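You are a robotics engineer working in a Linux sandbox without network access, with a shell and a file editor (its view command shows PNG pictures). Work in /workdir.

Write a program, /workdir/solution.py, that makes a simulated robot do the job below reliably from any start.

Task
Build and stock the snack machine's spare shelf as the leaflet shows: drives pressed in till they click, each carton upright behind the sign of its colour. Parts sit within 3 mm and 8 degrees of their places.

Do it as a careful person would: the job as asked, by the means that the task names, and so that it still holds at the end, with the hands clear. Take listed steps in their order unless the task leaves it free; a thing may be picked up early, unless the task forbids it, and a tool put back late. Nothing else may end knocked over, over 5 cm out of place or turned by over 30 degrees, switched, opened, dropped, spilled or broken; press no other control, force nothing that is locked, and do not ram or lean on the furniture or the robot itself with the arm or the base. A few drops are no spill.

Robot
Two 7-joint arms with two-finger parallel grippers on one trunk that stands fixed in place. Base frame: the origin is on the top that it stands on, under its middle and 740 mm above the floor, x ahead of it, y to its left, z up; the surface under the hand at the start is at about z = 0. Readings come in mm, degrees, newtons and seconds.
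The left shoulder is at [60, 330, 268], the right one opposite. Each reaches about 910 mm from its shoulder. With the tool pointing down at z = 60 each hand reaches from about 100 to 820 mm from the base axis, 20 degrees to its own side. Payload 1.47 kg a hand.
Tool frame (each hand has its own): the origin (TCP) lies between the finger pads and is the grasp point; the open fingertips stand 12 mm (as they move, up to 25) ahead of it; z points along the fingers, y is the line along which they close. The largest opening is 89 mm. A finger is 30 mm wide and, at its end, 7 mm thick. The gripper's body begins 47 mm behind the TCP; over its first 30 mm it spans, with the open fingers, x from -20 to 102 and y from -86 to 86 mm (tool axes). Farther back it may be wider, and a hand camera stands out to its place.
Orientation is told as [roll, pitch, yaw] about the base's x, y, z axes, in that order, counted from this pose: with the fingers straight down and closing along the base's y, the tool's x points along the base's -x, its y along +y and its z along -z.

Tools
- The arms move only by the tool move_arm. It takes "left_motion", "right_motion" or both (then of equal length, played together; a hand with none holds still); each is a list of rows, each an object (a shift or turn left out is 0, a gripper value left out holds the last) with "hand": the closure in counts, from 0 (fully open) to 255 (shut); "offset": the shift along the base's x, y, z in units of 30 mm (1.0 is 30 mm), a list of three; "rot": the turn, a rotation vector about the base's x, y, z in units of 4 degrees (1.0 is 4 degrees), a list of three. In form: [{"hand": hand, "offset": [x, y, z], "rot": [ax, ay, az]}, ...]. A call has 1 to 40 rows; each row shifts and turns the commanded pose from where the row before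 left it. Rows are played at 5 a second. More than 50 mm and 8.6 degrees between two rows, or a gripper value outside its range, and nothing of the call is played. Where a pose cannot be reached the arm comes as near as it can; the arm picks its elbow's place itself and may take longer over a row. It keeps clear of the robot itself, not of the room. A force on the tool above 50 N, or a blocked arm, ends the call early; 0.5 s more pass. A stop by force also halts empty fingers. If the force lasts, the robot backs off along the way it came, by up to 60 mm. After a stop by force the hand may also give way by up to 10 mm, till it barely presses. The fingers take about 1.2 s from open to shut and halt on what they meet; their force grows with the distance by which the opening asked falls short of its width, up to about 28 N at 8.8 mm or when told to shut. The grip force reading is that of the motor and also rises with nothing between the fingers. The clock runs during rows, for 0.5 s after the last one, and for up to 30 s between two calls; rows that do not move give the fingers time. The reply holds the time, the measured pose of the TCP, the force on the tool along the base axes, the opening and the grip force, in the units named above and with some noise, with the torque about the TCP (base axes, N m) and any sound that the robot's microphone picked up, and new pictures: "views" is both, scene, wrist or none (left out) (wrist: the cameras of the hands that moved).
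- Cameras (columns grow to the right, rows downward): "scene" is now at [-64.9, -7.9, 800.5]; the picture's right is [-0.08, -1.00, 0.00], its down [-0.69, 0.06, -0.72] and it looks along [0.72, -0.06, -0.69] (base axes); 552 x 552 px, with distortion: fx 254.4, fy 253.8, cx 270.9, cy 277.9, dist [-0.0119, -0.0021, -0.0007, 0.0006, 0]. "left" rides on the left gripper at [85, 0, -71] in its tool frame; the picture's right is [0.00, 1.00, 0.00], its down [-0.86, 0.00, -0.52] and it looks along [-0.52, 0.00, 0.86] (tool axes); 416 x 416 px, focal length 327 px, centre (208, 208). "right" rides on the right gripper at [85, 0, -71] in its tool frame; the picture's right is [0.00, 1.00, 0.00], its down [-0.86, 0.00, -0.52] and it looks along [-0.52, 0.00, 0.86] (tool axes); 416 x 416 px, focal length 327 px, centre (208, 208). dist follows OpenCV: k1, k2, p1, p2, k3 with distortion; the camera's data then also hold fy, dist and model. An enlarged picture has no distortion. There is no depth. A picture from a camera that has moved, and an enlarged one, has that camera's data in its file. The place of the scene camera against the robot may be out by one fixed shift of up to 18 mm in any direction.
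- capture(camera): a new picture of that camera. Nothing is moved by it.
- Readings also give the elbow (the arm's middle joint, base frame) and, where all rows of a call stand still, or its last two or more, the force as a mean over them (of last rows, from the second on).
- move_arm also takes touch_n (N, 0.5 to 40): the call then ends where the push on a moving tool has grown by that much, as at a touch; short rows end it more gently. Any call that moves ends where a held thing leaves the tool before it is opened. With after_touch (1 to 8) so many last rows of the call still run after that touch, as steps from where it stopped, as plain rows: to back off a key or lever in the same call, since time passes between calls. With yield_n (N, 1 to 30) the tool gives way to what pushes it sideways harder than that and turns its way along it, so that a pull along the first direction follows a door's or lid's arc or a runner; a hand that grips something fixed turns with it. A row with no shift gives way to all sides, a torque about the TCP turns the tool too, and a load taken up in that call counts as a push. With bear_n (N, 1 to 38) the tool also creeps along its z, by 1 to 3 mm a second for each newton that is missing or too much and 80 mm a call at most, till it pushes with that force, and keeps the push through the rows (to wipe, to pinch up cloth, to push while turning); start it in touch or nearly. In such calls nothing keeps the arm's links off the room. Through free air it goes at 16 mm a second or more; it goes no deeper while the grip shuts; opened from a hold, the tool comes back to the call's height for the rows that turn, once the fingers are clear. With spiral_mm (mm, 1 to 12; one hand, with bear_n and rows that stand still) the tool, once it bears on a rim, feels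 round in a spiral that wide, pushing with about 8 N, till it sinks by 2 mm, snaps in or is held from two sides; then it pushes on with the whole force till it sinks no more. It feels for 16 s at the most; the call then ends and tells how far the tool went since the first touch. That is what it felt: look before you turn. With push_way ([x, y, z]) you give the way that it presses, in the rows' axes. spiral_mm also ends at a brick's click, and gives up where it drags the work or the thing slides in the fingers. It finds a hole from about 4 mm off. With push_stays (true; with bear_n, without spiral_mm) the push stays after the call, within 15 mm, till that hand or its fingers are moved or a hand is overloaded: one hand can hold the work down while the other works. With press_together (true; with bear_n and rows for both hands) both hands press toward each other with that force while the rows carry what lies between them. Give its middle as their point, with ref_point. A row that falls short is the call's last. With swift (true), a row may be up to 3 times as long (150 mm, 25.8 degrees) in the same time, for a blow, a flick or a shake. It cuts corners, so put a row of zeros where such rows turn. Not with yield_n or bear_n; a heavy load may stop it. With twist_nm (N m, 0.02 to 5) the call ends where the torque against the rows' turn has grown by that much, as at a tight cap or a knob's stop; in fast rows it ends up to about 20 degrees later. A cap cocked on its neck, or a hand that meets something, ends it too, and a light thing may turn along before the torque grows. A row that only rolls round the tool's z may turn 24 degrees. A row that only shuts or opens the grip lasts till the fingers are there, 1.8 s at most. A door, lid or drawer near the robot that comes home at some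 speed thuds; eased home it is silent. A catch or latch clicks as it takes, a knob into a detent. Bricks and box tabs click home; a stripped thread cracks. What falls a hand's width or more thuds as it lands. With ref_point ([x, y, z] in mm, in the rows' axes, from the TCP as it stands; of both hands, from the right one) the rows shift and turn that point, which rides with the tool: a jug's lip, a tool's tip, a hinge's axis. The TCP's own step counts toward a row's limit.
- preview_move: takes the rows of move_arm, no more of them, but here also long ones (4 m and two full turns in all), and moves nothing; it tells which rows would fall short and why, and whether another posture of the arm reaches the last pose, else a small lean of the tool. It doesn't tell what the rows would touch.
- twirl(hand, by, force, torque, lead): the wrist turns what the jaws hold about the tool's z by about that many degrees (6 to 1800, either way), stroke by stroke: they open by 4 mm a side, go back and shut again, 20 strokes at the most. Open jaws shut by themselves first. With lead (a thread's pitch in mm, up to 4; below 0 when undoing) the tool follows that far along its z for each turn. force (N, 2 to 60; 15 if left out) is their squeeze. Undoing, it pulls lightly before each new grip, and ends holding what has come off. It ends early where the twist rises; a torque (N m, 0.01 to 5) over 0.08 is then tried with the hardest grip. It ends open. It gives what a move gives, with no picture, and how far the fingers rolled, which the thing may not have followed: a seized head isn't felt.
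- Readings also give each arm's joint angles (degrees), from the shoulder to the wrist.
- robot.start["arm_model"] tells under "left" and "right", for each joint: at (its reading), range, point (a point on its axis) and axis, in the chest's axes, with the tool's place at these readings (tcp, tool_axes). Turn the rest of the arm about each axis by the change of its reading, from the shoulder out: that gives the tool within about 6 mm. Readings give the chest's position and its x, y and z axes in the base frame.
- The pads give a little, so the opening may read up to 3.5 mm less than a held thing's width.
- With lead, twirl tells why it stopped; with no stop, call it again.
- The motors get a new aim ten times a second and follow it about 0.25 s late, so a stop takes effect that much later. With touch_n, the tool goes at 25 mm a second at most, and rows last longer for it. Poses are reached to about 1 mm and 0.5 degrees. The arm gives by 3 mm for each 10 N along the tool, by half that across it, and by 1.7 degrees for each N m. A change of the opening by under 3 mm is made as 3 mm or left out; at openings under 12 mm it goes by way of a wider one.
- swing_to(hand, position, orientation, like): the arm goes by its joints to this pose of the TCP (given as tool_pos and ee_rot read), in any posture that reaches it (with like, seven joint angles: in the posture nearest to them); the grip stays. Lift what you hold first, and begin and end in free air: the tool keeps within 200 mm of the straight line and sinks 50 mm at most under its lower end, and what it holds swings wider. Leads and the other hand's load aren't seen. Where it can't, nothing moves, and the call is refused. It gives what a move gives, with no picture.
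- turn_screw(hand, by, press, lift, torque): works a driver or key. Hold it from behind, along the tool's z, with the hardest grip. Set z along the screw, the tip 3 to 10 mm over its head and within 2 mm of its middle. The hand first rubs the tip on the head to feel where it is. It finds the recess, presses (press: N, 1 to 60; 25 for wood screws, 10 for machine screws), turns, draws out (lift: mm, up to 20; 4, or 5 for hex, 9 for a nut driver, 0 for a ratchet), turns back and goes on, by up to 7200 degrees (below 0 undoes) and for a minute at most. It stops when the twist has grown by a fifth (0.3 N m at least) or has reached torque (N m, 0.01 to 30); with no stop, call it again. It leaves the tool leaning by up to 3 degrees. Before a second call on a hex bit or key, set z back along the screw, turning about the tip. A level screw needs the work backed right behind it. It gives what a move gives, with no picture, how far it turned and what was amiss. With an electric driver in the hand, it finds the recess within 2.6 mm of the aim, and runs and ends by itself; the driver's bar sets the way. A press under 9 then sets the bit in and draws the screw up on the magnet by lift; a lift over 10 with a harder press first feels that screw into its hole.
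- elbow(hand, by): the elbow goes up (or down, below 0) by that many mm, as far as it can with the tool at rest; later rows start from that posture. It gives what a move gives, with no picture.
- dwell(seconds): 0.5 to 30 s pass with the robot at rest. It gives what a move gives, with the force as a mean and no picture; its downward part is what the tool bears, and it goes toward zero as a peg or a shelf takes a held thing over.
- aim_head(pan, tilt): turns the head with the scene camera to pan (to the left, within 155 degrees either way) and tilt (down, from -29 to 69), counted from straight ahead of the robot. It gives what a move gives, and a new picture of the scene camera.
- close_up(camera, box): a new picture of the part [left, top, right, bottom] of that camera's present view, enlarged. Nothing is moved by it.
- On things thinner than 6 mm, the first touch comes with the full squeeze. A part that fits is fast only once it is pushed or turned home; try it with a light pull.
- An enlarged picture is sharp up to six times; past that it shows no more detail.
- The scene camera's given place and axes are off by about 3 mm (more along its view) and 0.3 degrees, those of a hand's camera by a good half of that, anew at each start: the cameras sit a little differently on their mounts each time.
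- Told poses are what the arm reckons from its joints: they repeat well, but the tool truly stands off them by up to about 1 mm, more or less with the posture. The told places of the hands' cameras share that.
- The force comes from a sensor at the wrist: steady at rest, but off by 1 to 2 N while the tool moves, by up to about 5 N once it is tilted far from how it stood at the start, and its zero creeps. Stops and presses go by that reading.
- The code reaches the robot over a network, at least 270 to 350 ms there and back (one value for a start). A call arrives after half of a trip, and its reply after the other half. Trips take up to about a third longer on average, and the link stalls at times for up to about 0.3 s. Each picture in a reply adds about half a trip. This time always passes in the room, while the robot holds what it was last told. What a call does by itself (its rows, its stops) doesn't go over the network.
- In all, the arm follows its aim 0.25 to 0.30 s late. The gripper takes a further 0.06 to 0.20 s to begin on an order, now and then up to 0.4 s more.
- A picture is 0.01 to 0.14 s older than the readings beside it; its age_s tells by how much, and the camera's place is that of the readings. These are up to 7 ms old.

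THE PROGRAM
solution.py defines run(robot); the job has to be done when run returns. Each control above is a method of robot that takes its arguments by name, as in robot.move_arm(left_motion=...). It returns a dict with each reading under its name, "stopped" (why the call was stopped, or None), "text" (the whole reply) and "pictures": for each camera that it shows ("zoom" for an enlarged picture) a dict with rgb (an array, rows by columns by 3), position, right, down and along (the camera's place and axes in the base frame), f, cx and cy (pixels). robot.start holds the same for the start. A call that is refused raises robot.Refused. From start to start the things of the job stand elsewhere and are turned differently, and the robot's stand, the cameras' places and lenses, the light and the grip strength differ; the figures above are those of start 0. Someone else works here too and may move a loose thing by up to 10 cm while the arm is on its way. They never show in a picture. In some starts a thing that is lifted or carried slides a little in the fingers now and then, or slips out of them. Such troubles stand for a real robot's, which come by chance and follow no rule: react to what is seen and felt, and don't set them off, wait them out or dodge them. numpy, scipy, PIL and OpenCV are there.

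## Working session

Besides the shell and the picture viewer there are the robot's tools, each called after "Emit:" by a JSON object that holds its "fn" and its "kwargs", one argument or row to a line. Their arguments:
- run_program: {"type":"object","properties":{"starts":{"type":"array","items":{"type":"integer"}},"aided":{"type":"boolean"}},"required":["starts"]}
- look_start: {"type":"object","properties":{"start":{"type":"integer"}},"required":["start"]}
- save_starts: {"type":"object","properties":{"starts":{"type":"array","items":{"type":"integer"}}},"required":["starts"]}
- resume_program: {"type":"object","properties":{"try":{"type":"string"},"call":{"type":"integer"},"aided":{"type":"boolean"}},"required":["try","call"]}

Start 0 reads:
time: 0.0
left_tool_pos: [375.5, 110.9, 324.7]
left_ee_rot: [0.0, 0.0, 0.0]
left_force: [0.0, 0.0, 0.0]
left_wrist_torque: [0.0, 0.0, 0.0]
left_gripper_width: 88.8
left_grasp_force: 0.0
left_joint angles: [60.7, -20.1, -21.7, 119.6, -7.4, 79.2, -138.3]
left_elbow: [50.2, 387.0, 559.8]
right_tool_pos: [417.2, -199.9, 292.4]
right_ee_rot: [0.0, 0.0, 0.0]
right_force: [0.0, 0.0, 0.0]
right_wrist_torque: [0.0, 0.0, 0.0]
right_gripper_width: 88.8
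right_grasp_force: 0.0
right_joint angles: [80.1, -31.4, -48.1, 124.4, -23.3, 78.7, -138.7]
right_elbow: [77.1, -457.9, 536.0]
chest position: [0.1, 0.2, 268.1]
chest axes: [[1.0, -0.0004, 0.0], [0.0004, 1.0, 0.0], [0.0, 0.0, 1.0]]
head pan, tilt: [-4.8, 43.7]
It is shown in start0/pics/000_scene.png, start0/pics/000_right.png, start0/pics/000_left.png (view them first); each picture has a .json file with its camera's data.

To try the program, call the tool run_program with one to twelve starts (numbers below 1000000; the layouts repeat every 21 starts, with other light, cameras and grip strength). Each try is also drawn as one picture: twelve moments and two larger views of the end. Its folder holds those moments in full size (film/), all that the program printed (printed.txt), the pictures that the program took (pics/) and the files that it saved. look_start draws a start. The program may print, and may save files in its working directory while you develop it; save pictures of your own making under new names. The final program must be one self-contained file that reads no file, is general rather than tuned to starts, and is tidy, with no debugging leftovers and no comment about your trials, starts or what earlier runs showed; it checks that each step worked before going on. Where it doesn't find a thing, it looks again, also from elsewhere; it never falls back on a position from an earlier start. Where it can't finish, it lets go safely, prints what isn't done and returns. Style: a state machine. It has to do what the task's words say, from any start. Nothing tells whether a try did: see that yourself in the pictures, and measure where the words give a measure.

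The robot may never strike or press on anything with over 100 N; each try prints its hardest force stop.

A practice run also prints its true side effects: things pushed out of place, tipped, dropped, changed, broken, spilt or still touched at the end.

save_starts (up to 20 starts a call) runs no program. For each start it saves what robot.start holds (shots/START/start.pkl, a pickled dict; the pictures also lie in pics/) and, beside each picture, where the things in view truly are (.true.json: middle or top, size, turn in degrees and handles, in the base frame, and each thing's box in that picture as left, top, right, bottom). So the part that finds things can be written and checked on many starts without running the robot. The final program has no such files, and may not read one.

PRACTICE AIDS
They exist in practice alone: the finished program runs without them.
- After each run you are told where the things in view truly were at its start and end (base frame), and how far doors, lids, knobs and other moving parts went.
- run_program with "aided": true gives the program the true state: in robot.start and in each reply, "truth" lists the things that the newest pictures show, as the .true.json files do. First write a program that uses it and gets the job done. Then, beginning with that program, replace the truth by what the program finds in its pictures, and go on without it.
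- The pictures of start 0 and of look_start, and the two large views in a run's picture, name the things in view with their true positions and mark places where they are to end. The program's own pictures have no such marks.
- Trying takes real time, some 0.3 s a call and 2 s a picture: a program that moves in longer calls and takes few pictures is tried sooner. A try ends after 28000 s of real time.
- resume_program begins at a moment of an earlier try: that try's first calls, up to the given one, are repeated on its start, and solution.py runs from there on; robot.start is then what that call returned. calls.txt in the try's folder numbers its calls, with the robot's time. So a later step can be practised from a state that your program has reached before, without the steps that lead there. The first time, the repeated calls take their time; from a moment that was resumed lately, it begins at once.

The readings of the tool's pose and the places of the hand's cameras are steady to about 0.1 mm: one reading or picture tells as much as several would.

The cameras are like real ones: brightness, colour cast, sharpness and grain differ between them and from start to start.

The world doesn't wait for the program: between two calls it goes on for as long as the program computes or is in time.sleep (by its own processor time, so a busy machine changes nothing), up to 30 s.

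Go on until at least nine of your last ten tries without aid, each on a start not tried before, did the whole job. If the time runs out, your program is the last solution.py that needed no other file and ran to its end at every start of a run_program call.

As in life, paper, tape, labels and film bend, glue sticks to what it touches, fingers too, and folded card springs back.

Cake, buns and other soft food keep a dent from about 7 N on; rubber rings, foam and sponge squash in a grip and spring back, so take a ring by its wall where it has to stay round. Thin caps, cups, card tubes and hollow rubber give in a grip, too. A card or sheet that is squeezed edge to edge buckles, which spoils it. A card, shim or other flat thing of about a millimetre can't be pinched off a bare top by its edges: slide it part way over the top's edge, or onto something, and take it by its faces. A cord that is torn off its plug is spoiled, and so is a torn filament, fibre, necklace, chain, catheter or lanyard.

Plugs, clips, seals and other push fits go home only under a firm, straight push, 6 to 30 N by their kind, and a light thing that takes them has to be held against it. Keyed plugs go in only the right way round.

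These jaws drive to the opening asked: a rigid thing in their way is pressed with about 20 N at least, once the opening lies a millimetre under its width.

```bash
cd /workdir; ls -laR . | head -50; cat start0/pics/*.json; nproc; free -g; python3 -c "import numpy, scipy, cv2, PIL; print(numpy.__version__, scipy.__version__, cv2.__version__, PIL.__version__)"; python3 --version
```

```text
.:
total 16
drwxr-xr-x  4 agent agent 4096 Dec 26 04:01 .
drwxr-xr-x 22 root  root  4096 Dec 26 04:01 ..
drwxr-xr-x  2 agent agent 4096 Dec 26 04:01 pics
drwxr-xr-x  3 agent agent 4096 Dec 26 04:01 start0

./pics:
total 8
drwxr-xr-x 2 agent agent 4096 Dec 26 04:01 .
drwxr-xr-x 4 agent agent 4096 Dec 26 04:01 ..

./start0:
total 12
drwxr-xr-x 3 agent agent 4096 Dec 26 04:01 .
drwxr-xr-x 4 agent agent 4096 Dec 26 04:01 ..
drwxr-xr-x 2 agent agent 4096 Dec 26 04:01 pics

./start0/pics:
total 964
drwxr-xr-x 2 agent agent   4096 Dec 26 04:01 .
drwxr-xr-x 3 agent agent   4096 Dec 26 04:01 ..
-rw-r--r-- 1 agent agent    190 Jan  1  1970 000_left.json
-rw-r--r-- 1 agent agent 273365 Jan  1  1970 000_left.png
-rw-r--r-- 1 agent agent    195 Jan  1  1970 000_right.json
-rw-r--r-- 1 agent agent 259231 Jan  1  1970 000_right.png
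-rw-r--r-- 1 agent agent    275 Jan  1  1970 000_scene.json
-rw-r--r-- 1 agent agent 426316 Jan  1  1970 000_scene.png
{"position": [291.0, 111.9, 395.4], "right": [-0.0001, 1.0, -0.0001], "down": [0.8561, 0.0002, 0.5168], "along": [0.5168, 0.0, -0.8561], "f": 326.7, "cx": 208.0, "cy": 208.0, "age_s": 0.042}{"position": [331.9, -199.6, 362.3], "right": [0.0004, 1.0, -0.0005], "down": [0.8561, -0.0001, 0.5167], "along": [0.5167, -0.0007, -0.8561], "f": 326.7, "cx": 208.0, "cy": 208.0, "age_s": 0.057}{"position": [-64.9, -7.9, 800.5], "right": [-0.0833, -0.9965, 0.0], "down": [-0.6881, 0.0575, -0.7233], "along": [0.7208, -0.0602, -0.6905], "f": 254.4, "cx": 270.9, "cy": 277.9, "fy": 253.8, "dist": [-0.0119, -0.0021, -0.0007, 0.0006, 0], "model": "radial", "age_s": 0.028}2
               total        used        free      shared  buff/cache   available
Mem:               3           0           3           0           0           3
Swap:              0           0           0
2.3.5 1.16.1 4.12.0 12.3.0
Python 3.13.15
```

View /workdir/start0/pics/000_scene.png

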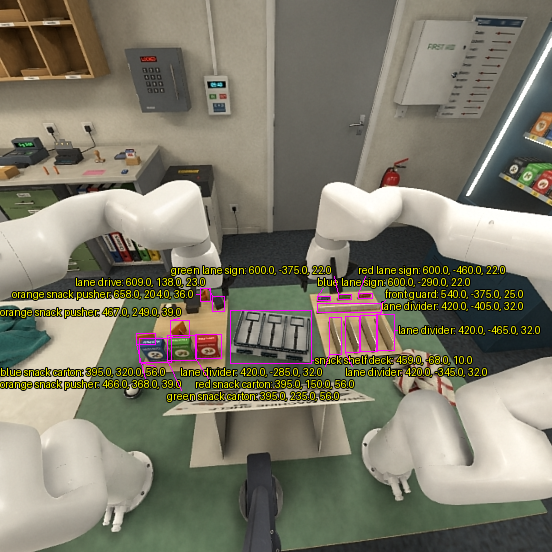

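View /workdir/start0/pics/000_right.png

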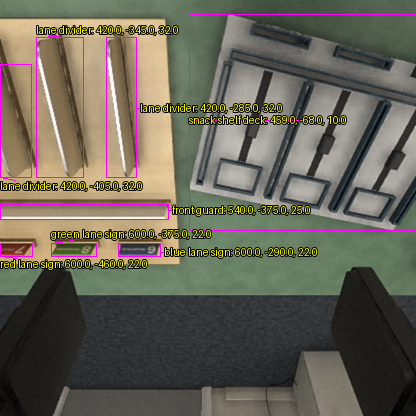

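View /workdir/start0/pics/000_left.png

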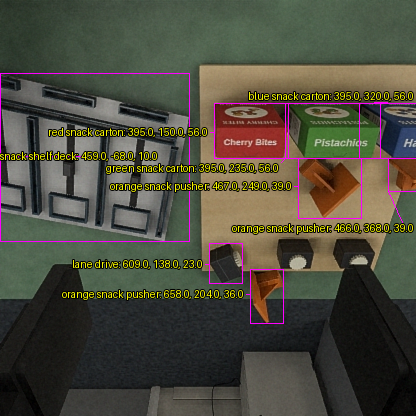

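Emit:
{"fn": "save_starts", "kwargs": {
  "starts": [0,1,2,3,4,5,6,7,8,9,10,11,12,13,14,15,16,17,18,19]
}}

```text
shots/0: start.pkl, pics/000_scene.true.json, pics/000_right.true.json, pics/000_left.true.json
shots/1: start.pkl, pics/000_scene.true.json, pics/000_right.true.json, pics/000_left.true.json
shots/2: start.pkl, pics/000_scene.true.json, pics/000_right.true.json, pics/000_left.true.json
shots/3: start.pkl, pics/000_scene.true.json, pics/000_right.true.json, pics/000_left.true.json
shots/4: start.pkl, pics/000_scene.true.json, pics/000_right.true.json, pics/000_left.true.json
shots/5: start.pkl, pics/000_scene.true.json, pics/000_right.true.json, pics/000_left.true.json
shots/6: start.pkl, pics/000_scene.true.json, pics/000_right.true.json, pics/000_left.true.json
shots/7: start.pkl, pics/000_scene.true.json, pics/000_right.true.json, pics/000_left.true.json
shots/8: start.pkl, pics/000_scene.true.json, pics/000_right.true.json, pics/000_left.true.json
shots/9: start.pkl, pics/000_scene.true.json, pics/000_right.true.json, pics/000_left.true.json
shots/10: start.pkl, pics/000_scene.true.json, pics/000_right.true.json, pics/000_left.true.json
shots/11: start.pkl, pics/000_scene.true.json, pics/000_right.true.json, pics/000_left.true.json
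shots/12: start.pkl, pics/000_scene.true.json, pics/000_right.true.json, pics/000_left.true.json
shots/13: start.pkl, pics/000_scene.true.json, pics/000_right.true.json, pics/000_left.true.json
shots/14: start.pkl, pics/000_scene.true.json, pics/000_right.true.json, pics/000_left.true.json
shots/15: start.pkl, pics/000_scene.true.json, pics/000_right.true.json, pics/000_left.true.json
shots/16: start.pkl, pics/000_scene.true.json, pics/000_right.true.json, pics/000_left.true.json
shots/17: start.pkl, pics/000_scene.true.json, pics/000_right.true.json, pics/000_left.true.json
shots/18: start.pkl, pics/000_scene.true.json, pics/000_right.true.json, pics/000_left.true.json
shots/19: start.pkl, pics/000_scene.true.json, pics/000_right.true.json, pics/000_left.true.json
```

Emit:
{"fn": "look_start", "kwargs": {
  "start": 1
}}

```text
time: 0.0
left_tool_pos: [447.9, 223.1, 272.2]
left_ee_rot: [0.0, 0.1, 0.0]
left_force: [0.0, 0.0, 0.0]
left_wrist_torque: [0.0, 0.0, 0.0]
left_gripper_width: 88.9
left_grasp_force: 0.0
left_joint angles: [86.0, -31.6, -58.2, 123.1, -27.3, 76.6, -141.0]
left_elbow: [96.0, 463.0, 532.0]
right_tool_pos: [549.8, -330.2, 272.7]
right_ee_rot: [0.0, -0.1, -0.1]
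right_force: [0.0, 0.0, 0.0]
right_wrist_torque: [0.0, 0.0, 0.0]
right_gripper_width: 88.9
right_grasp_force: 0.0
right_joint angles: [-76.2, 36.9, 96.1, 104.5, -37.0, 81.9, -152.5]
right_elbow: [152.0, -484.0, 505.9]
chest position: [0.2, 0.0, 268.0]
chest axes: [[1.0, 0.0, 0.0], [0.0, 1.0, 0.0], [0.0, 0.0, 1.0]]
head pan, tilt: [5.0, 49.3]
pictures: runs/002_start1/pics/000_scene.png, runs/002_start1/pics/000_right.png, runs/002_start1/pics/000_left.png
```

```bash
cd /workdir; ls -R shots/0 runs; cat shots/0/pics/000_scene.true.json; echo; python3 -c "
import pickle
s=pickle.load(open('shots/0/start.pkl','rb'))
for k,v in s.items():
    if k=='pictures':
        for c,p in v.items():
            print(c,{a:(b if a!='rgb' else b.shape) for a,b in p.items()})
    else: print(repr(k),v)
"
```

```text
runs:
002_start1

runs/002_start1:
pics

runs/002_start1/pics:
000_left.json
000_left.png
000_right.json
000_right.png
000_scene.json
000_scene.png

shots/0:
pics
start.pkl

shots/0/pics:
000_left.json
000_left.png
000_left.true.json
000_right.json
000_right.png
000_right.true.json
000_scene.json
000_scene.png
000_scene.true.json
{"time_s": 0.0, "things": [{"name": "snack shelf deck", "centre": [459.0, -68.0, 10.0], "size": [275.0, 190.0, 19.0], "yaw": -103.0, "tilt": 0, "foot_top_z": [0.0, 19.0], "box": [230, 310, 311, 363]}, {"name": "lane divider", "centre": [420.0, -465.0, 32.0], "size": [3.0, 130.0, 48.0], "yaw": 90.0, "tilt": 0, "foot_top_z": [8.0, 56.0], "box": [376, 314, 394, 350]}, {"name": "lane divider", "centre": [420.0, -405.0, 32.0], "size": [3.0, 130.0, 48.0], "yaw": 90.0, "tilt": 0, "foot_top_z": [8.0, 56.0], "box": [360, 315, 377, 351]}, {"name": "lane divider", "centre": [420.0, -345.0, 32.0], "size": [3.0, 130.0, 48.0], "yaw": 90.0, "tilt": 0, "foot_top_z":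 [8.0, 56.0], "box": [345, 316, 359, 352]}, {"name": "lane divider", "centre": [420.0, -285.0, 32.0], "size": [3.0, 130.0, 48.0], "yaw": 90.0, "tilt": 0, "foot_top_z": [8.0, 56.0], "box": [329, 317, 341, 354]}, {"name": "front guard", "centre": [540.0, -375.0, 25.0], "size": [250.0, 4.0, 34.0], "yaw": 90.0, "tilt": 0, "foot_top_z": [8.0, 42.0], "box": [317, 303, 381, 312]}, {"name": "blue lane sign", "centre": [600.0, -290.0, 22.0], "size": [50.0, 3.0, 28.0], "yaw": 90.0, "tilt": 0, "foot_top_z": [8.0, 36.0], "box": [317, 296, 330, 300]}, {"name": "red lane sign", "centre": [600.0, -460.0, 22.0], "size": [50.0, 3.0, 28.0], "yaw": 90.0, "tilt": 0, "foot_top_z": [8.0, 36.0], "box": [358, 293, 372, 298]}, {"name": "green lane sign", "centre": [600.0, -375.0, 22.0], "size": [50.0, 3.0, 28.0], "yaw": 90.0, "tilt": 0, "foot_top_z": [8.0, 36.0], "box": [338, 294, 351, 299]}, {"name": "orange snack pusher", "centre": [658.0, 204.0, 36.0], "size": [56.0, 40.0, 62.0], "yaw": 26.0, "tilt": 10, "foot_top_z": [0.0, 73.0], "box": [200, 288, 210, 301]}, {"name": "blue snack carton", "centre": [395.0, 320.0, 56.0], "size": [66.0, 30.0, 95.0], "yaw": 90.0, "tilt": 0, "foot_top_z": [8.0, 103.0], "box": [139, 338, 171, 362]}, {"name": "orange snack pusher", "centre": [467.0, 249.0, 39.0], "size": [56.0, 40.0, 62.0], "yaw": 143.0, "tilt": 0, "foot_top_z": [8.0, 70.0], "box": [170, 320, 189, 337]}, {"name": "red snack carton", "centre": [395.0, 150.0, 56.0], "size": [66.0, 30.0, 95.0], "yaw": 90.0, "tilt": 0, "foot_top_z": [8.0, 103.0], "box": [195, 334, 221, 358]}, {"name": "orange snack pusher", "centre": [466.0, 368.0, 39.0], "size": [56.0, 40.0, 62.0], "yaw": -83.0, "tilt": 0, "foot_top_z": [8.0, 70.0], "box": [136, 333, 155, 344]}, {"name": "green snack carton", "centre": [395.0, 235.0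, 56.0], "size": [66.0, 30.0, 95.0], "yaw": 90.0, "tilt": 0, "foot_top_z": [8.0, 103.0], "box": [167, 335, 196, 360]}, {"name": "lane drive", "centre": [609.0, 138.0, 23.0], "size": [44.0, 30.0, 39.0], "yaw": -154.0, "tilt": 90, "foot_top_z": [8.0, 38.0], "box": [212, 296, 224, 311]}]}
'stopped' None
'text' time: 0.0
left_tool_pos: [375.5, 110.9, 324.7]
left_ee_rot: [0.0, 0.0, 0.0]
left_force: [0.0, 0.0, 0.0]
left_wrist_torque: [0.0, 0.0, 0.0]
left_gripper_width: 88.8
left_grasp_force: 0.0
left_joint angles: [60.7, -20.1, -21.7, 119.6, -7.4, 79.2, -138.3]
left_elbow: [50.2, 387.0, 559.8]
right_tool_pos: [417.2, -199.9, 292.4]
right_ee_rot: [0.0, 0.0, 0.0]
right_force: [0.0, 0.0, 0.0]
right_wrist_torque: [0.0, 0.0, 0.0]
right_gripper_width: 88.8
right_grasp_force: 0.0
right_joint angles: [80.1, -31.4, -48.1, 124.4, -23.3, 78.7, -138.7]
right_elbow: [77.1, -457.9, 536.0]
chest position: [0.1, 0.2, 268.1]
chest axes: [[1.0, -0.0004, 0.0], [0.0004, 1.0, 0.0], [0.0, 0.0, 1.0]]
head pan, tilt: [-4.8, 43.7]
'time' 0.0
'left_tool_pos' [375.5, 110.9, 324.7]
'left_ee_rot' [0.0, 0.0, 0.0]
'left_force' [0.0, 0.0, 0.0]
'left_wrist_torque' [0.0, 0.0, 0.0]
'left_gripper_width' 88.8
'left_grasp_force' 0.0
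'left_joint angles' [60.7, -20.1, -21.7, 119.6, -7.4, 79.2, -138.3]
'left_elbow' [50.2, 387.0, 559.8]
'right_tool_pos' [417.2, -199.9, 292.4]
'right_ee_rot' [0.0, 0.0, 0.0]
'right_force' [0.0, 0.0, 0.0]
'right_wrist_torque' [0.0, 0.0, 0.0]
'right_gripper_width' 88.8
'right_grasp_force' 0.0
'right_joint angles' [80.1, -31.4, -48.1, 124.4, -23.3, 78.7, -138.7]
'right_elbow' [77.1, -457.9, 536.0]
'chest position' [0.1, 0.2, 268.1]
'chest axes' [[1.0, -0.0004, 0.0], [0.0004, 1.0, 0.0], [0.0, 0.0, 1.0]]
'head pan, tilt' [-4.8, 43.7]
scene {'position': array([-64.9,  -7.9, 800.5]), 'right': array([-0.0833, -0.9965,  0.    ]), 'down': array([-0.6881,  0.0575, -0.7233]), 'along': array([ 0.7208, -0.0602, -0.6905]), 'f': 254.4, 'cx': 270.9, 'cy': 277.9, 'fy': 253.8, 'dist': array([-0.0119, -0.0021, -0.0007,  0.0006,  0.    ]), 'model': 'radial', 'age_s': 0.028, 'rgb': (552, 552, 3)}
right {'position': array([ 331.9, -199.6,  362.3]), 'right': array([ 4.e-04,  1.e+00, -5.e-04]), 'down': array([ 8.561e-01, -1.000e-04,  5.167e-01]), 'along': array([ 5.167e-01, -7.000e-04, -8.561e-01]), 'f': 326.7, 'cx': 208.0, 'cy': 208.0, 'age_s': 0.057, 'rgb': (416, 416, 3)}
left {'position': array([291. , 111.9, 395.4]), 'right': array([-1.e-04,  1.e+00, -1.e-04]), 'down': array([8.561e-01, 2.000e-04, 5.168e-01]), 'along': array([ 0.5168,  0.    , -0.8561]), 'f': 326.7, 'cx': 208.0, 'cy': 208.0, 'age_s': 0.042, 'rgb': (416, 416, 3)}
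'arm_model' {'left': {'at': [60.74, -20.11, -21.67, 119.64, -7.41, 79.25, -138.33], 'range': [[-175.0, 175.0], [-116.0, 118.0], [-175.0, 175.0], [-3.0, 181.0], [-175.0, 175.0], [-95.0, 178.0], [-175.0, 175.0]], 'point': [[60.0, 330.0, 0.0], [60.0, 330.0, 0.0], [10.8, 417.9, 275.2], [50.1, 387.4, 291.9], [318.8, 161.6, 303.5], [318.8, 161.6, 303.5], [375.5, 111.1, 206.5]], 'axis': [[0.0, 0.0, -1.0], [0.8724, 0.4888, 0.0], [0.168, -0.3, -0.939], [0.6412, 0.7568, -0.127], [-0.7339, 0.6532, 0.1866], [0.6648, 0.747, -0.0004], [0.0003, 0.0002, 1.0]], 'slides': [False, False, False, False, False, False, False], 'tcp': [375.5, 111.1, 56.7], 'tool_axes': [[-1.0, -0.0001, 0.0003], [-0.0001, 1.0, -0.0002], [-0.0003, -0.0002, -1.0]]}, 'right': {'at': [80.07, -31.39, -48.12, 124.43, -23.29, 78.74, -138.68], 'range': [[-175.0, 175.0], [-116.0, 118.0], [-175.0, 175.0], [-3.0, 181.0], [-175.0, 175.0], [-95.0, 178.0], [-175.0, 175.0]], 'point': [[60.0, -330.0, 0.0], [60.0, -330.0, 0.0], [33.7, -480.3, 250.2], [77.3, -457.6, 268.4], [360.4, -249.8, 271.2], [360.4, -249.8, 271.2], [417.5, -199.7, 174.1]], 'axis': [[0.0, 0.0, 1.0], [-0.985, 0.1725, 0.0], [-0.0898, -0.513, 0.8536], [-0.5479, 0.7412, 0.3878], [0.7368, 0.6471, -0.1958], [-0.6599, 0.7513, 0.0], [-0.0004, -0.0004, -1.0]], 'slides': [False, False, False, False, False, False, False], 'tcp': [417.4, -199.7, 24.3], 'tool_axes': [[-1.0, 0.0004, 0.0004], [0.0004, 1.0, -0.0004], [-0.0004, -0.0004, -1.0]]}}
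```

View /workdir/runs/002_start1/pics/000_scene.png

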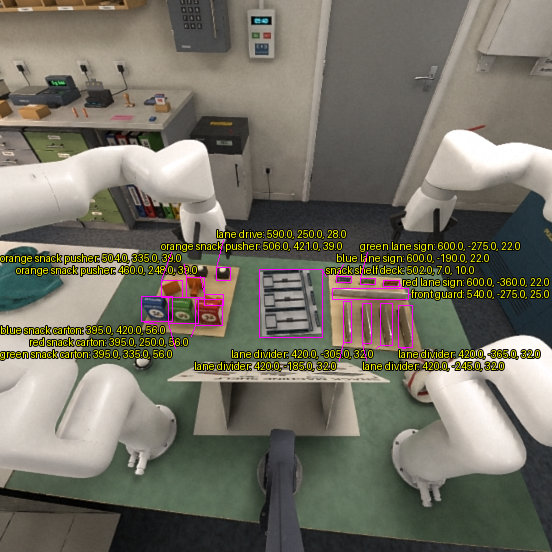

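```bash
cd /workdir; cat > dump.py <<'E'
import json,sys,pickle
for s in range(20):
    th={}
    for c in ['scene','left','right']:
        for t in json.load(open(f'shots/{s}/pics/000_{c}.true.json'))['things']:
            th[(t['name'],tuple(t['centre']))]=t
    st=pickle.load(open(f'shots/{s}/start.pkl','rb'))
    print('START',s, st['left_tool_pos'], st['right_tool_pos'], st['pictures']['scene']['position'], st['head pan, tilt'], st['chest position'])
    for k in sorted(th):
        t=th[k]
        if 'divider' in t['name'] and t['tilt']==0 and t['yaw']==90: continue
        print('  ',t['name'][:14],[int(v) for v in t['centre']],[int(v) for v in t['size']] if s==0 else '',int(t['yaw']),t['tilt'],{a:b for a,b in t.items() if a not in('name','centre','size','yaw','tilt','foot_top_z','box')} or '')
E
python3 dump.py
```

```text
START 0 [375.5, 110.9, 324.7] [417.2, -199.9, 292.4] [-64.9  -7.9 800.5] [-4.8, 43.7] [0.1, 0.2, 268.1]
   blue lane sign [600, -290, 22] [50, 3, 28] 90 0 
   blue snack car [395, 320, 56] [66, 30, 95] 90 0 
   front guard [540, -375, 25] [250, 4, 34] 90 0 
   green lane sig [600, -375, 22] [50, 3, 28] 90 0 
   green snack ca [395, 235, 56] [66, 30, 95] 90 0 
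   lane drive [609, 138, 23] [44, 30, 39] -154 90 
   orange snack p [466, 368, 39] [56, 40, 62] -83 0 
   orange snack p [467, 249, 39] [56, 40, 62] 143 0 
   orange snack p [658, 204, 36] [56, 40, 62] 26 10 
   red lane sign [600, -460, 22] [50, 3, 28] 90 0 
   red snack cart [395, 150, 56] [66, 30, 95] 90 0 
   snack shelf de [459, -68, 10] [275, 190, 19] -103 0 
START 1 [447.9, 223.1, 272.2] [549.8, -330.2, 272.7] [-70.9   7.8 791.5] [5.0, 49.3] [0.2, 0.0, 268.0]
   blue lane sign [600, -190, 22]  90 0 
   blue snack car [395, 420, 56]  90 0 
   front guard [540, -275, 25]  90 0 
   green lane sig [600, -275, 22]  90 0 
   green snack ca [395, 335, 56]  90 0 
   lane drive [590, 250, 28]  90 0 
   orange snack p [460, 248, 39]  -115 0 
   orange snack p [504, 335, 39]  90 0 
   orange snack p [506, 421, 39]  -53 0 
   red lane sign [600, -360, 22]  90 0 
   red snack cart [395, 250, 56]  90 0 
   snack shelf de [502, 7, 10]  9 0 
START 2 [384.4, 77.3, 310.4] [386.0, -255.1, 280.4] [-65.3 -13.7 801.2] [-8.3, 43.3] [-0.0, 0.1, 267.9]
   blue lane sign [600, -290, 22]  90 0 
   blue snack car [395, 320, 56]  90 0 
   front guard [540, -375, 25]  90 0 
   green lane sig [600, -375, 22]  90 0 
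   green snack ca [399, 228, 56]  -22 0 
   lane drive [590, 150, 28]  90 0 
   orange snack p [479, 245, 39]  84 0 
   orange snack p [606, 53, 31]  -16 0 
   orange snack p [686, 329, 20]  89 90 
   red lane sign [600, -460, 22]  90 0 
   red snack cart [411, 135, 56]  45 0 
   snack shelf de [495, -88, 10]  179 0 
START 3 [436.7, 152.9, 278.1] [391.1, -246.4, 341.9] [-64.6  -5.6 800.8] [-3.4, 43.5] [0.1, 0.0, 268.1]
   blue lane sign [600, -290, 22]  90 0 
   blue snack car [395, 320, 56]  90 0 
   front guard [540, -375, 25]  90 0 
   green lane sig [600, -375, 22]  90 0 
   green snack ca [397, 219, 56]  -178 0 
   lane drive [590, 150, 28]  90 0 
   orange snack p [505, 235, 39]  90 0 
   orange snack p [522, 335, 39]  93 0 
   orange snack p [666, 176, 34]  -11 11 
   red lane sign [600, -460, 22]  90 0 
   red snack cart [395, 150, 56]  90 0 
   snack shelf de [487, -51, 10]  -171 0 
START 4 [444.2, 130.7, 249.5] [550.2, -330.4, 249.4] [-71.4  -5.8 790.6] [-3.8, 49.8] [-0.1, -0.1, 268.0]
   blue lane sign [600, -290, 22]  90 0 
   blue snack car [395, 320, 56]  90 0 
   front guard [540, -375, 25]  90 0 
   green lane sig [600, -375, 22]  90 0 
   green snack ca [395, 235, 56]  90 0 
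   lane drive [599, 167, 23]  -9 90 
   orange snack p [475, 356, 39]  -160 0 
   orange snack p [504, 150, 39]  90 0 
   orange snack p [504, 235, 39]  90 0 
   red lane sign [600, -460, 22]  90 0 
   red snack cart [395, 150, 56]  90 0 
   snack shelf de [487, -59, 10]  20 0 
START 5 [444.0, 129.8, 282.8] [408.0, -218.6, 289.9] [-65.1 -10.5 800.8] [-6.4, 43.5] [0.0, -0.1, 268.0]
   blue lane sign [600, -290, 22]  90 0 
   blue snack car [395, 320, 56]  90 0 
   front guard [540, -375, 25]  90 0 
   green lane sig [600, -375, 22]  90 0 
   green snack ca [395, 235, 56]  90 0 
   lane drive [590, 150, 28]  90 0 
   orange snack p [465, 313, 39]  60 0 
   orange snack p [505, 235, 39]  90 0 
   orange snack p [664, 165, 35]  -133 15 
   red lane sign [600, -460, 22]  90 0 
   red snack cart [409, 142, 56]  -90 0 
   snack shelf de [490, -72, 10]  94 0 
START 6 [365.4, 141.6, 331.1] [367.8, -134.5, 309.7] [-76.9   4.8 783.7] [3.3, 54.4] [-0.1, -0.1, 268.3]
   blue lane sign [600, -190, 22]  90 0 
   blue snack car [385, 407, 56]  90 0 
   front guard [540, -275, 25]  90 0 
   green lane sig [600, -275, 22]  90 0 
   green snack ca [385, 322, 56]  90 0 
   lane drive [580, 236, 28]  90 0 
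   orange snack p [437, 449, 39]  82 0 
   orange snack p [464, 276, 39]  176 0 
   orange snack p [467, 345, 39]  -69 0 
   red lane sign [600, -360, 22]  90 0 
   red snack cart [385, 237, 56]  90 0 
   snack shelf de [471, 27, 10]  0 0 
START 7 [428.6, 175.3, 262.2] [439.6, -144.3, 284.6] [-84.2   8.  776.6] [6.0, 59.6] [0.1, 0.1, 268.1]
   blue lane sign [600, -190, 22]  90 0 
   blue snack car [404, 426, 56]  -136 0 
   front guard [540, -275, 25]  90 0 
   green lane sig [600, -275, 22]  90 0 
   green snack ca [395, 335, 56]  90 0 
   lane drive [590, 250, 28]  90 0 
   orange snack p [464, 253, 39]  -133 0 
   orange snack p [466, 335, 39]  107 0 
   orange snack p [496, 431, 39]  12 0 
   red lane sign [600, -360, 22]  90 0 
   red snack cart [395, 250, 56]  90 0 
   snack shelf de [524, 31, 10]  -81 0 
START 8 [438.8, 146.5, 266.9] [405.3, -223.2, 279.9] [-82.6   1.9 777.7] [1.4, 58.7] [0.0, -0.1, 267.9]
   blue lane sign [600, -240, 22]  90 0 
   blue snack car [395, 370, 56]  90 0 
   front guard [540, -325, 25]  90 0 
   green lane sig [600, -325, 22]  90 0 
   green snack ca [395, 285, 56]  90 0 
   lane drive [575, 217, 23]  -169 90 
   orange snack p [457, 177, 39]  32 0 
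   orange snack p [462, 412, 39]  -120 0 
   orange snack p [505, 285, 39]  90 0 
   red lane sign [600, -410, 22]  90 0 
   red snack cart [395, 200, 56]  90 0 
   snack shelf de [483, -34, 10]  -3 0 
START 9 [493.8, 91.4, 287.9] [409.3, -216.3, 309.9] [-80.7  -5.4 779.7] [-3.9, 57.2] [0.1, -0.0, 268.0]
   blue lane sign [600, -290, 22]  90 0 
   blue snack car [395, 320, 56]  90 0 
   front guard [540, -375, 25]  90 0 
   green lane sig [600, -375, 22]  90 0 
   green snack ca [395, 235, 56]  90 0 
   lane drive [604, 141, 23]  -19 90 
   orange snack p [448, 323, 39]  -83 0 
   orange snack p [505, 235, 39]  90 0 
   orange snack p [509, 96, 39]  -141 0 
   red lane sign [600, -460, 22]  90 0 
   red snack cart [395, 150, 56]  90 0 
   snack shelf de [489, -113, 10]  -2 0 
START 10 [416.3, 201.6, 266.3] [380.1, -95.8, 294.6] [-77.3   3.6 783.2] [2.5, 54.7] [-0.0, -0.1, 267.8]
   blue lane sign [600, -190, 22]  90 0 
   blue snack car [395, 420, 56]  90 0 
   front guard [540, -275, 25]  90 0 
   green lane sig [600, -275, 22]  90 0 
   green snack ca [395, 335, 56]  90 0 
   lane drive [590, 250, 28]  90 0 
   orange snack p [505, 335, 39]  90 0 
   orange snack p [505, 420, 39]  90 0 
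   orange snack p [519, 218, 39]  16 0 
   red lane sign [600, -360, 22]  90 0 
   red snack cart [395, 250, 56]  90 0 
   snack shelf de [458, 25, 10]  94 0 
START 11 [423.8, 187.8, 284.8] [361.6, -147.9, 323.7] [-68.8   2.8 793.9] [1.8, 47.7] [0.1, -0.1, 267.9]
   blue lane sign [600, -240, 22]  90 0 
   blue snack car [409, 385, 56]  1 0 
   front guard [540, -325, 25]  90 0 
   green lane sig [600, -325, 22]  90 0 
   green snack ca [395, 285, 56]  90 0 
   lane drive [592, 217, 23]  -177 90 
   orange snack p [445, 310, 39]  87 0 
   orange snack p [505, 285, 39]  90 0 
   orange snack p [536, 213, 39]  87 0 
   red lane sign [600, -410, 22]  90 0 
   red snack cart [395, 200, 56]  90 0 
   snack shelf de [532, -21, 10]  -86 0 
START 12 [412.7, 209.4, 291.0] [442.9, -134.7, 249.8] [-73.5  10.7 788.4] [7.1, 51.2] [0.1, -0.0, 268.1]
   blue lane sign [600, -190, 22]  90 0 
   blue snack car [395, 420, 56]  90 0 
   front guard [540, -275, 25]  90 0 
   green lane sig [600, -275, 22]  90 0 
   green snack ca [395, 335, 56]  90 0 
   lane drive [590, 250, 28]  90 0 
   orange snack p [453, 519, 20]  -158 90 
   orange snack p [463, 374, 39]  58 0 
   orange snack p [523, 235, 39]  147 0 
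   red lane sign [600, -360, 22]  90 0 
   red snack cart [395, 250, 56]  90 0 
   snack shelf de [532, 13, 10]  5 0 
START 13 [381.0, 90.2, 325.9] [398.9, -234.9, 285.3] [-76.9  -9.5 784.2] [-6.5, 54.1] [0.0, 0.0, 268.0]
   blue lane sign [600, -290, 22]  90 0 
   blue snack car [395, 320, 56]  90 0 
   front guard [540, -375, 25]  90 0 
   green lane sig [600, -375, 22]  90 0 
   green snack ca [395, 235, 56]  90 0 
   lane drive [607, 167, 23]  -1 90 
   orange snack p [503, 308, 39]  125 0 
   orange snack p [619, 10, 31]  17 0 
   orange snack p [657, 250, 36]  -119 14 
   red lane sign [600, -460, 22]  90 0 
   red snack cart [395, 150, 56]  90 0 
   snack shelf de [439, -75, 10]  87 0 
START 14 [438.4, 146.7, 248.8] [418.8, -196.6, 295.7] [-86.4  -4.5 774.3] [-3.6, 61.3] [-0.1, 0.1, 268.1]
   blue lane sign [600, -290, 22]  90 0 
   blue snack car [395, 320, 56]  90 0 
   front guard [540, -375, 25]  90 0 
   green lane sig [600, -375, 22]  90 0 
   green snack ca [395, 235, 56]  90 0 
   lane drive [594, 169, 23]  179 90 
   orange snack p [509, 389, 35]  0 14 
   orange snack p [512, 175, 39]  -45 0 
   orange snack p [529, 245, 39]  5 0 
   red lane sign [600, -460, 22]  90 0 
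   red snack cart [395, 150, 56]  90 0 
   snack shelf de [589, -77, 10]  99 0 
START 15 [373.6, 273.6, 347.7] [458.8, -57.1, 242.3] [-79.6  17.1 782.7] [11.9, 55.1] [-0.0, 0.0, 268.0]
   blue lane sign [600, -90, 22]  90 0 
   blue snack car [377, 524, 56]  87 0 
   front guard [540, -175, 25]  90 0 
   green lane sig [600, -175, 22]  90 0 
   green snack ca [388, 442, 56]  10 0 
   lane drive [590, 350, 28]  90 0 
   orange snack p [502, 489, 39]  42 0 
   orange snack p [509, 593, 35]  -39 17 
   orange snack p [519, 355, 39]  -76 0 
   red lane sign [600, -260, 22]  90 0 
   red snack cart [395, 350, 56]  90 0 
   snack shelf de [501, 171, 10]  4 0 
START 16 [373.9, 119.5, 345.3] [470.0, -335.6, 290.9] [-82.7  -8.5 778. ] [-6.3, 58.4] [0.1, 0.0, 267.9]
   blue lane sign [600, -290, 22]  90 0 
   blue snack car [395, 320, 56]  90 0 
   front guard [540, -375, 25]  90 0 
   green lane sig [600, -375, 22]  90 0 
   green snack ca [395, 235, 56]  90 0 
   lane drive [590, 150, 28]  90 0 
   orange snack p [475, 312, 39]  -108 0 
   orange snack p [505, 150, 39]  90 0 
   orange snack p [505, 235, 39]  90 0 
   red lane sign [600, -460, 22]  90 0 
   red snack cart [411, 147, 56]  -160 0 
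   snack shelf de [495, -71, 10]  85 0 
START 17 [439.1, 146.7, 285.1] [414.4, -205.9, 309.1] [-77.8  -6.5 783. ] [-4.6, 54.9] [-0.2, 0.1, 267.9]
   blue lane sign [600, -290, 22]  90 0 
   blue snack car [402, 310, 56]  -13 0 
   front guard [540, -375, 25]  90 0 
   green lane sig [600, -375, 22]  90 0 
   green snack ca [395, 235, 56]  90 0 
   lane drive [606, 137, 23]  152 90 
   orange snack p [464, 236, 39]  92 0 
   orange snack p [497, 348, 39]  94 0 
   orange snack p [643, 43, 31]  -131 0 
   red lane sign [600, -460, 22]  90 0 
   red snack cart [395, 150, 56]  90 0 
   snack shelf de [453, -64, 10]  90 0 
START 18 [503.8, 106.4, 240.6] [436.2, -323.3, 288.5] [-64.   -7.3 802.1] [-4.4, 42.7] [-0.1, 0.1, 267.8]
   blue lane sign [600, -290, 22]  90 0 
   blue snack car [393, 293, 56]  88 0 
   front guard [540, -375, 25]  90 0 
   green lane sig [600, -375, 22]  90 0 
   green snack ca [390, 208, 56]  88 0 
   lane drive [583, 117, 28]  88 0 
   orange snack p [477, 231, 39]  151 0 
   orange snack p [495, 324, 39]  93 0 
   orange snack p [657, 185, 35]  46 15 
   red lane sign [600, -460, 22]  90 0 
   red snack cart [388, 123, 56]  88 0 
   snack shelf de [506, -93, 10]  -7 0 
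START 19 [383.1, 78.1, 300.3] [373.5, -272.6, 349.1] [-73.8  -6.2 787.6] [-4.1, 51.8] [0.1, -0.1, 268.0]
   blue lane sign [600, -290, 22]  90 0 
   blue snack car [398, 333, 56]  -102 0 
   front guard [540, -375, 25]  90 0 
   green lane sig [600, -375, 22]  90 0 
   green snack ca [395, 235, 56]  90 0 
   lane drive [592, 165, 23]  -34 90 
   orange snack p [505, 235, 39]  90 0 
   orange snack p [601, 68, 31]  -89 0 
   orange snack p [644, 280, 39]  -91 0 
   red lane sign [600, -460, 22]  90 0 
   red snack cart [395, 150, 56]  90 0 
   snack shelf de [471, -99, 10]  12 0 
```

```bash
cd /workdir; mkdir -p v; cat > mont.py <<'E'
import sys,cv2,numpy as np
def mont(files,out,cols,scale=1.0,crop=None):
    ims=[]
    for f in files:
        im=cv2.imread(f) if isinstance(f,str) else f
        if crop: im=im[crop[1]:crop[3],crop[0]:crop[2]]
        if scale!=1: im=cv2.resize(im,None,fx=scale,fy=scale,interpolation=cv2.INTER_CUBIC if scale>1 else cv2.INTER_AREA)
        ims.append(im)
    h=max(i.shape[0] for i in ims);w=max(i.shape[1] for i in ims)
    rows=(len(ims)+cols-1)//cols
    M=np.zeros((rows*h,cols*w,3),np.uint8)
    for k,i in enumerate(ims):
        M[(k//cols)*h:(k//cols)*h+i.shape[0],(k%cols)*w:(k%cols)*w+i.shape[1]]=i
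    cv2.imwrite(out,M)
if __name__=='__main__':
    mont(sys.argv[4:],sys.argv[1],int(sys.argv[2]),float(sys.argv[3]))
E
python3 -c "
from mont import mont
mont([f'shots/{s}/pics/000_left.png' for s in range(12)],'v/l.png',4)
mont([f'shots/{s}/pics/000_scene.png' for s in range(6)],'v/s.png',2,2.2,(90,190,460,420))
"
```

```text
(no output)
```

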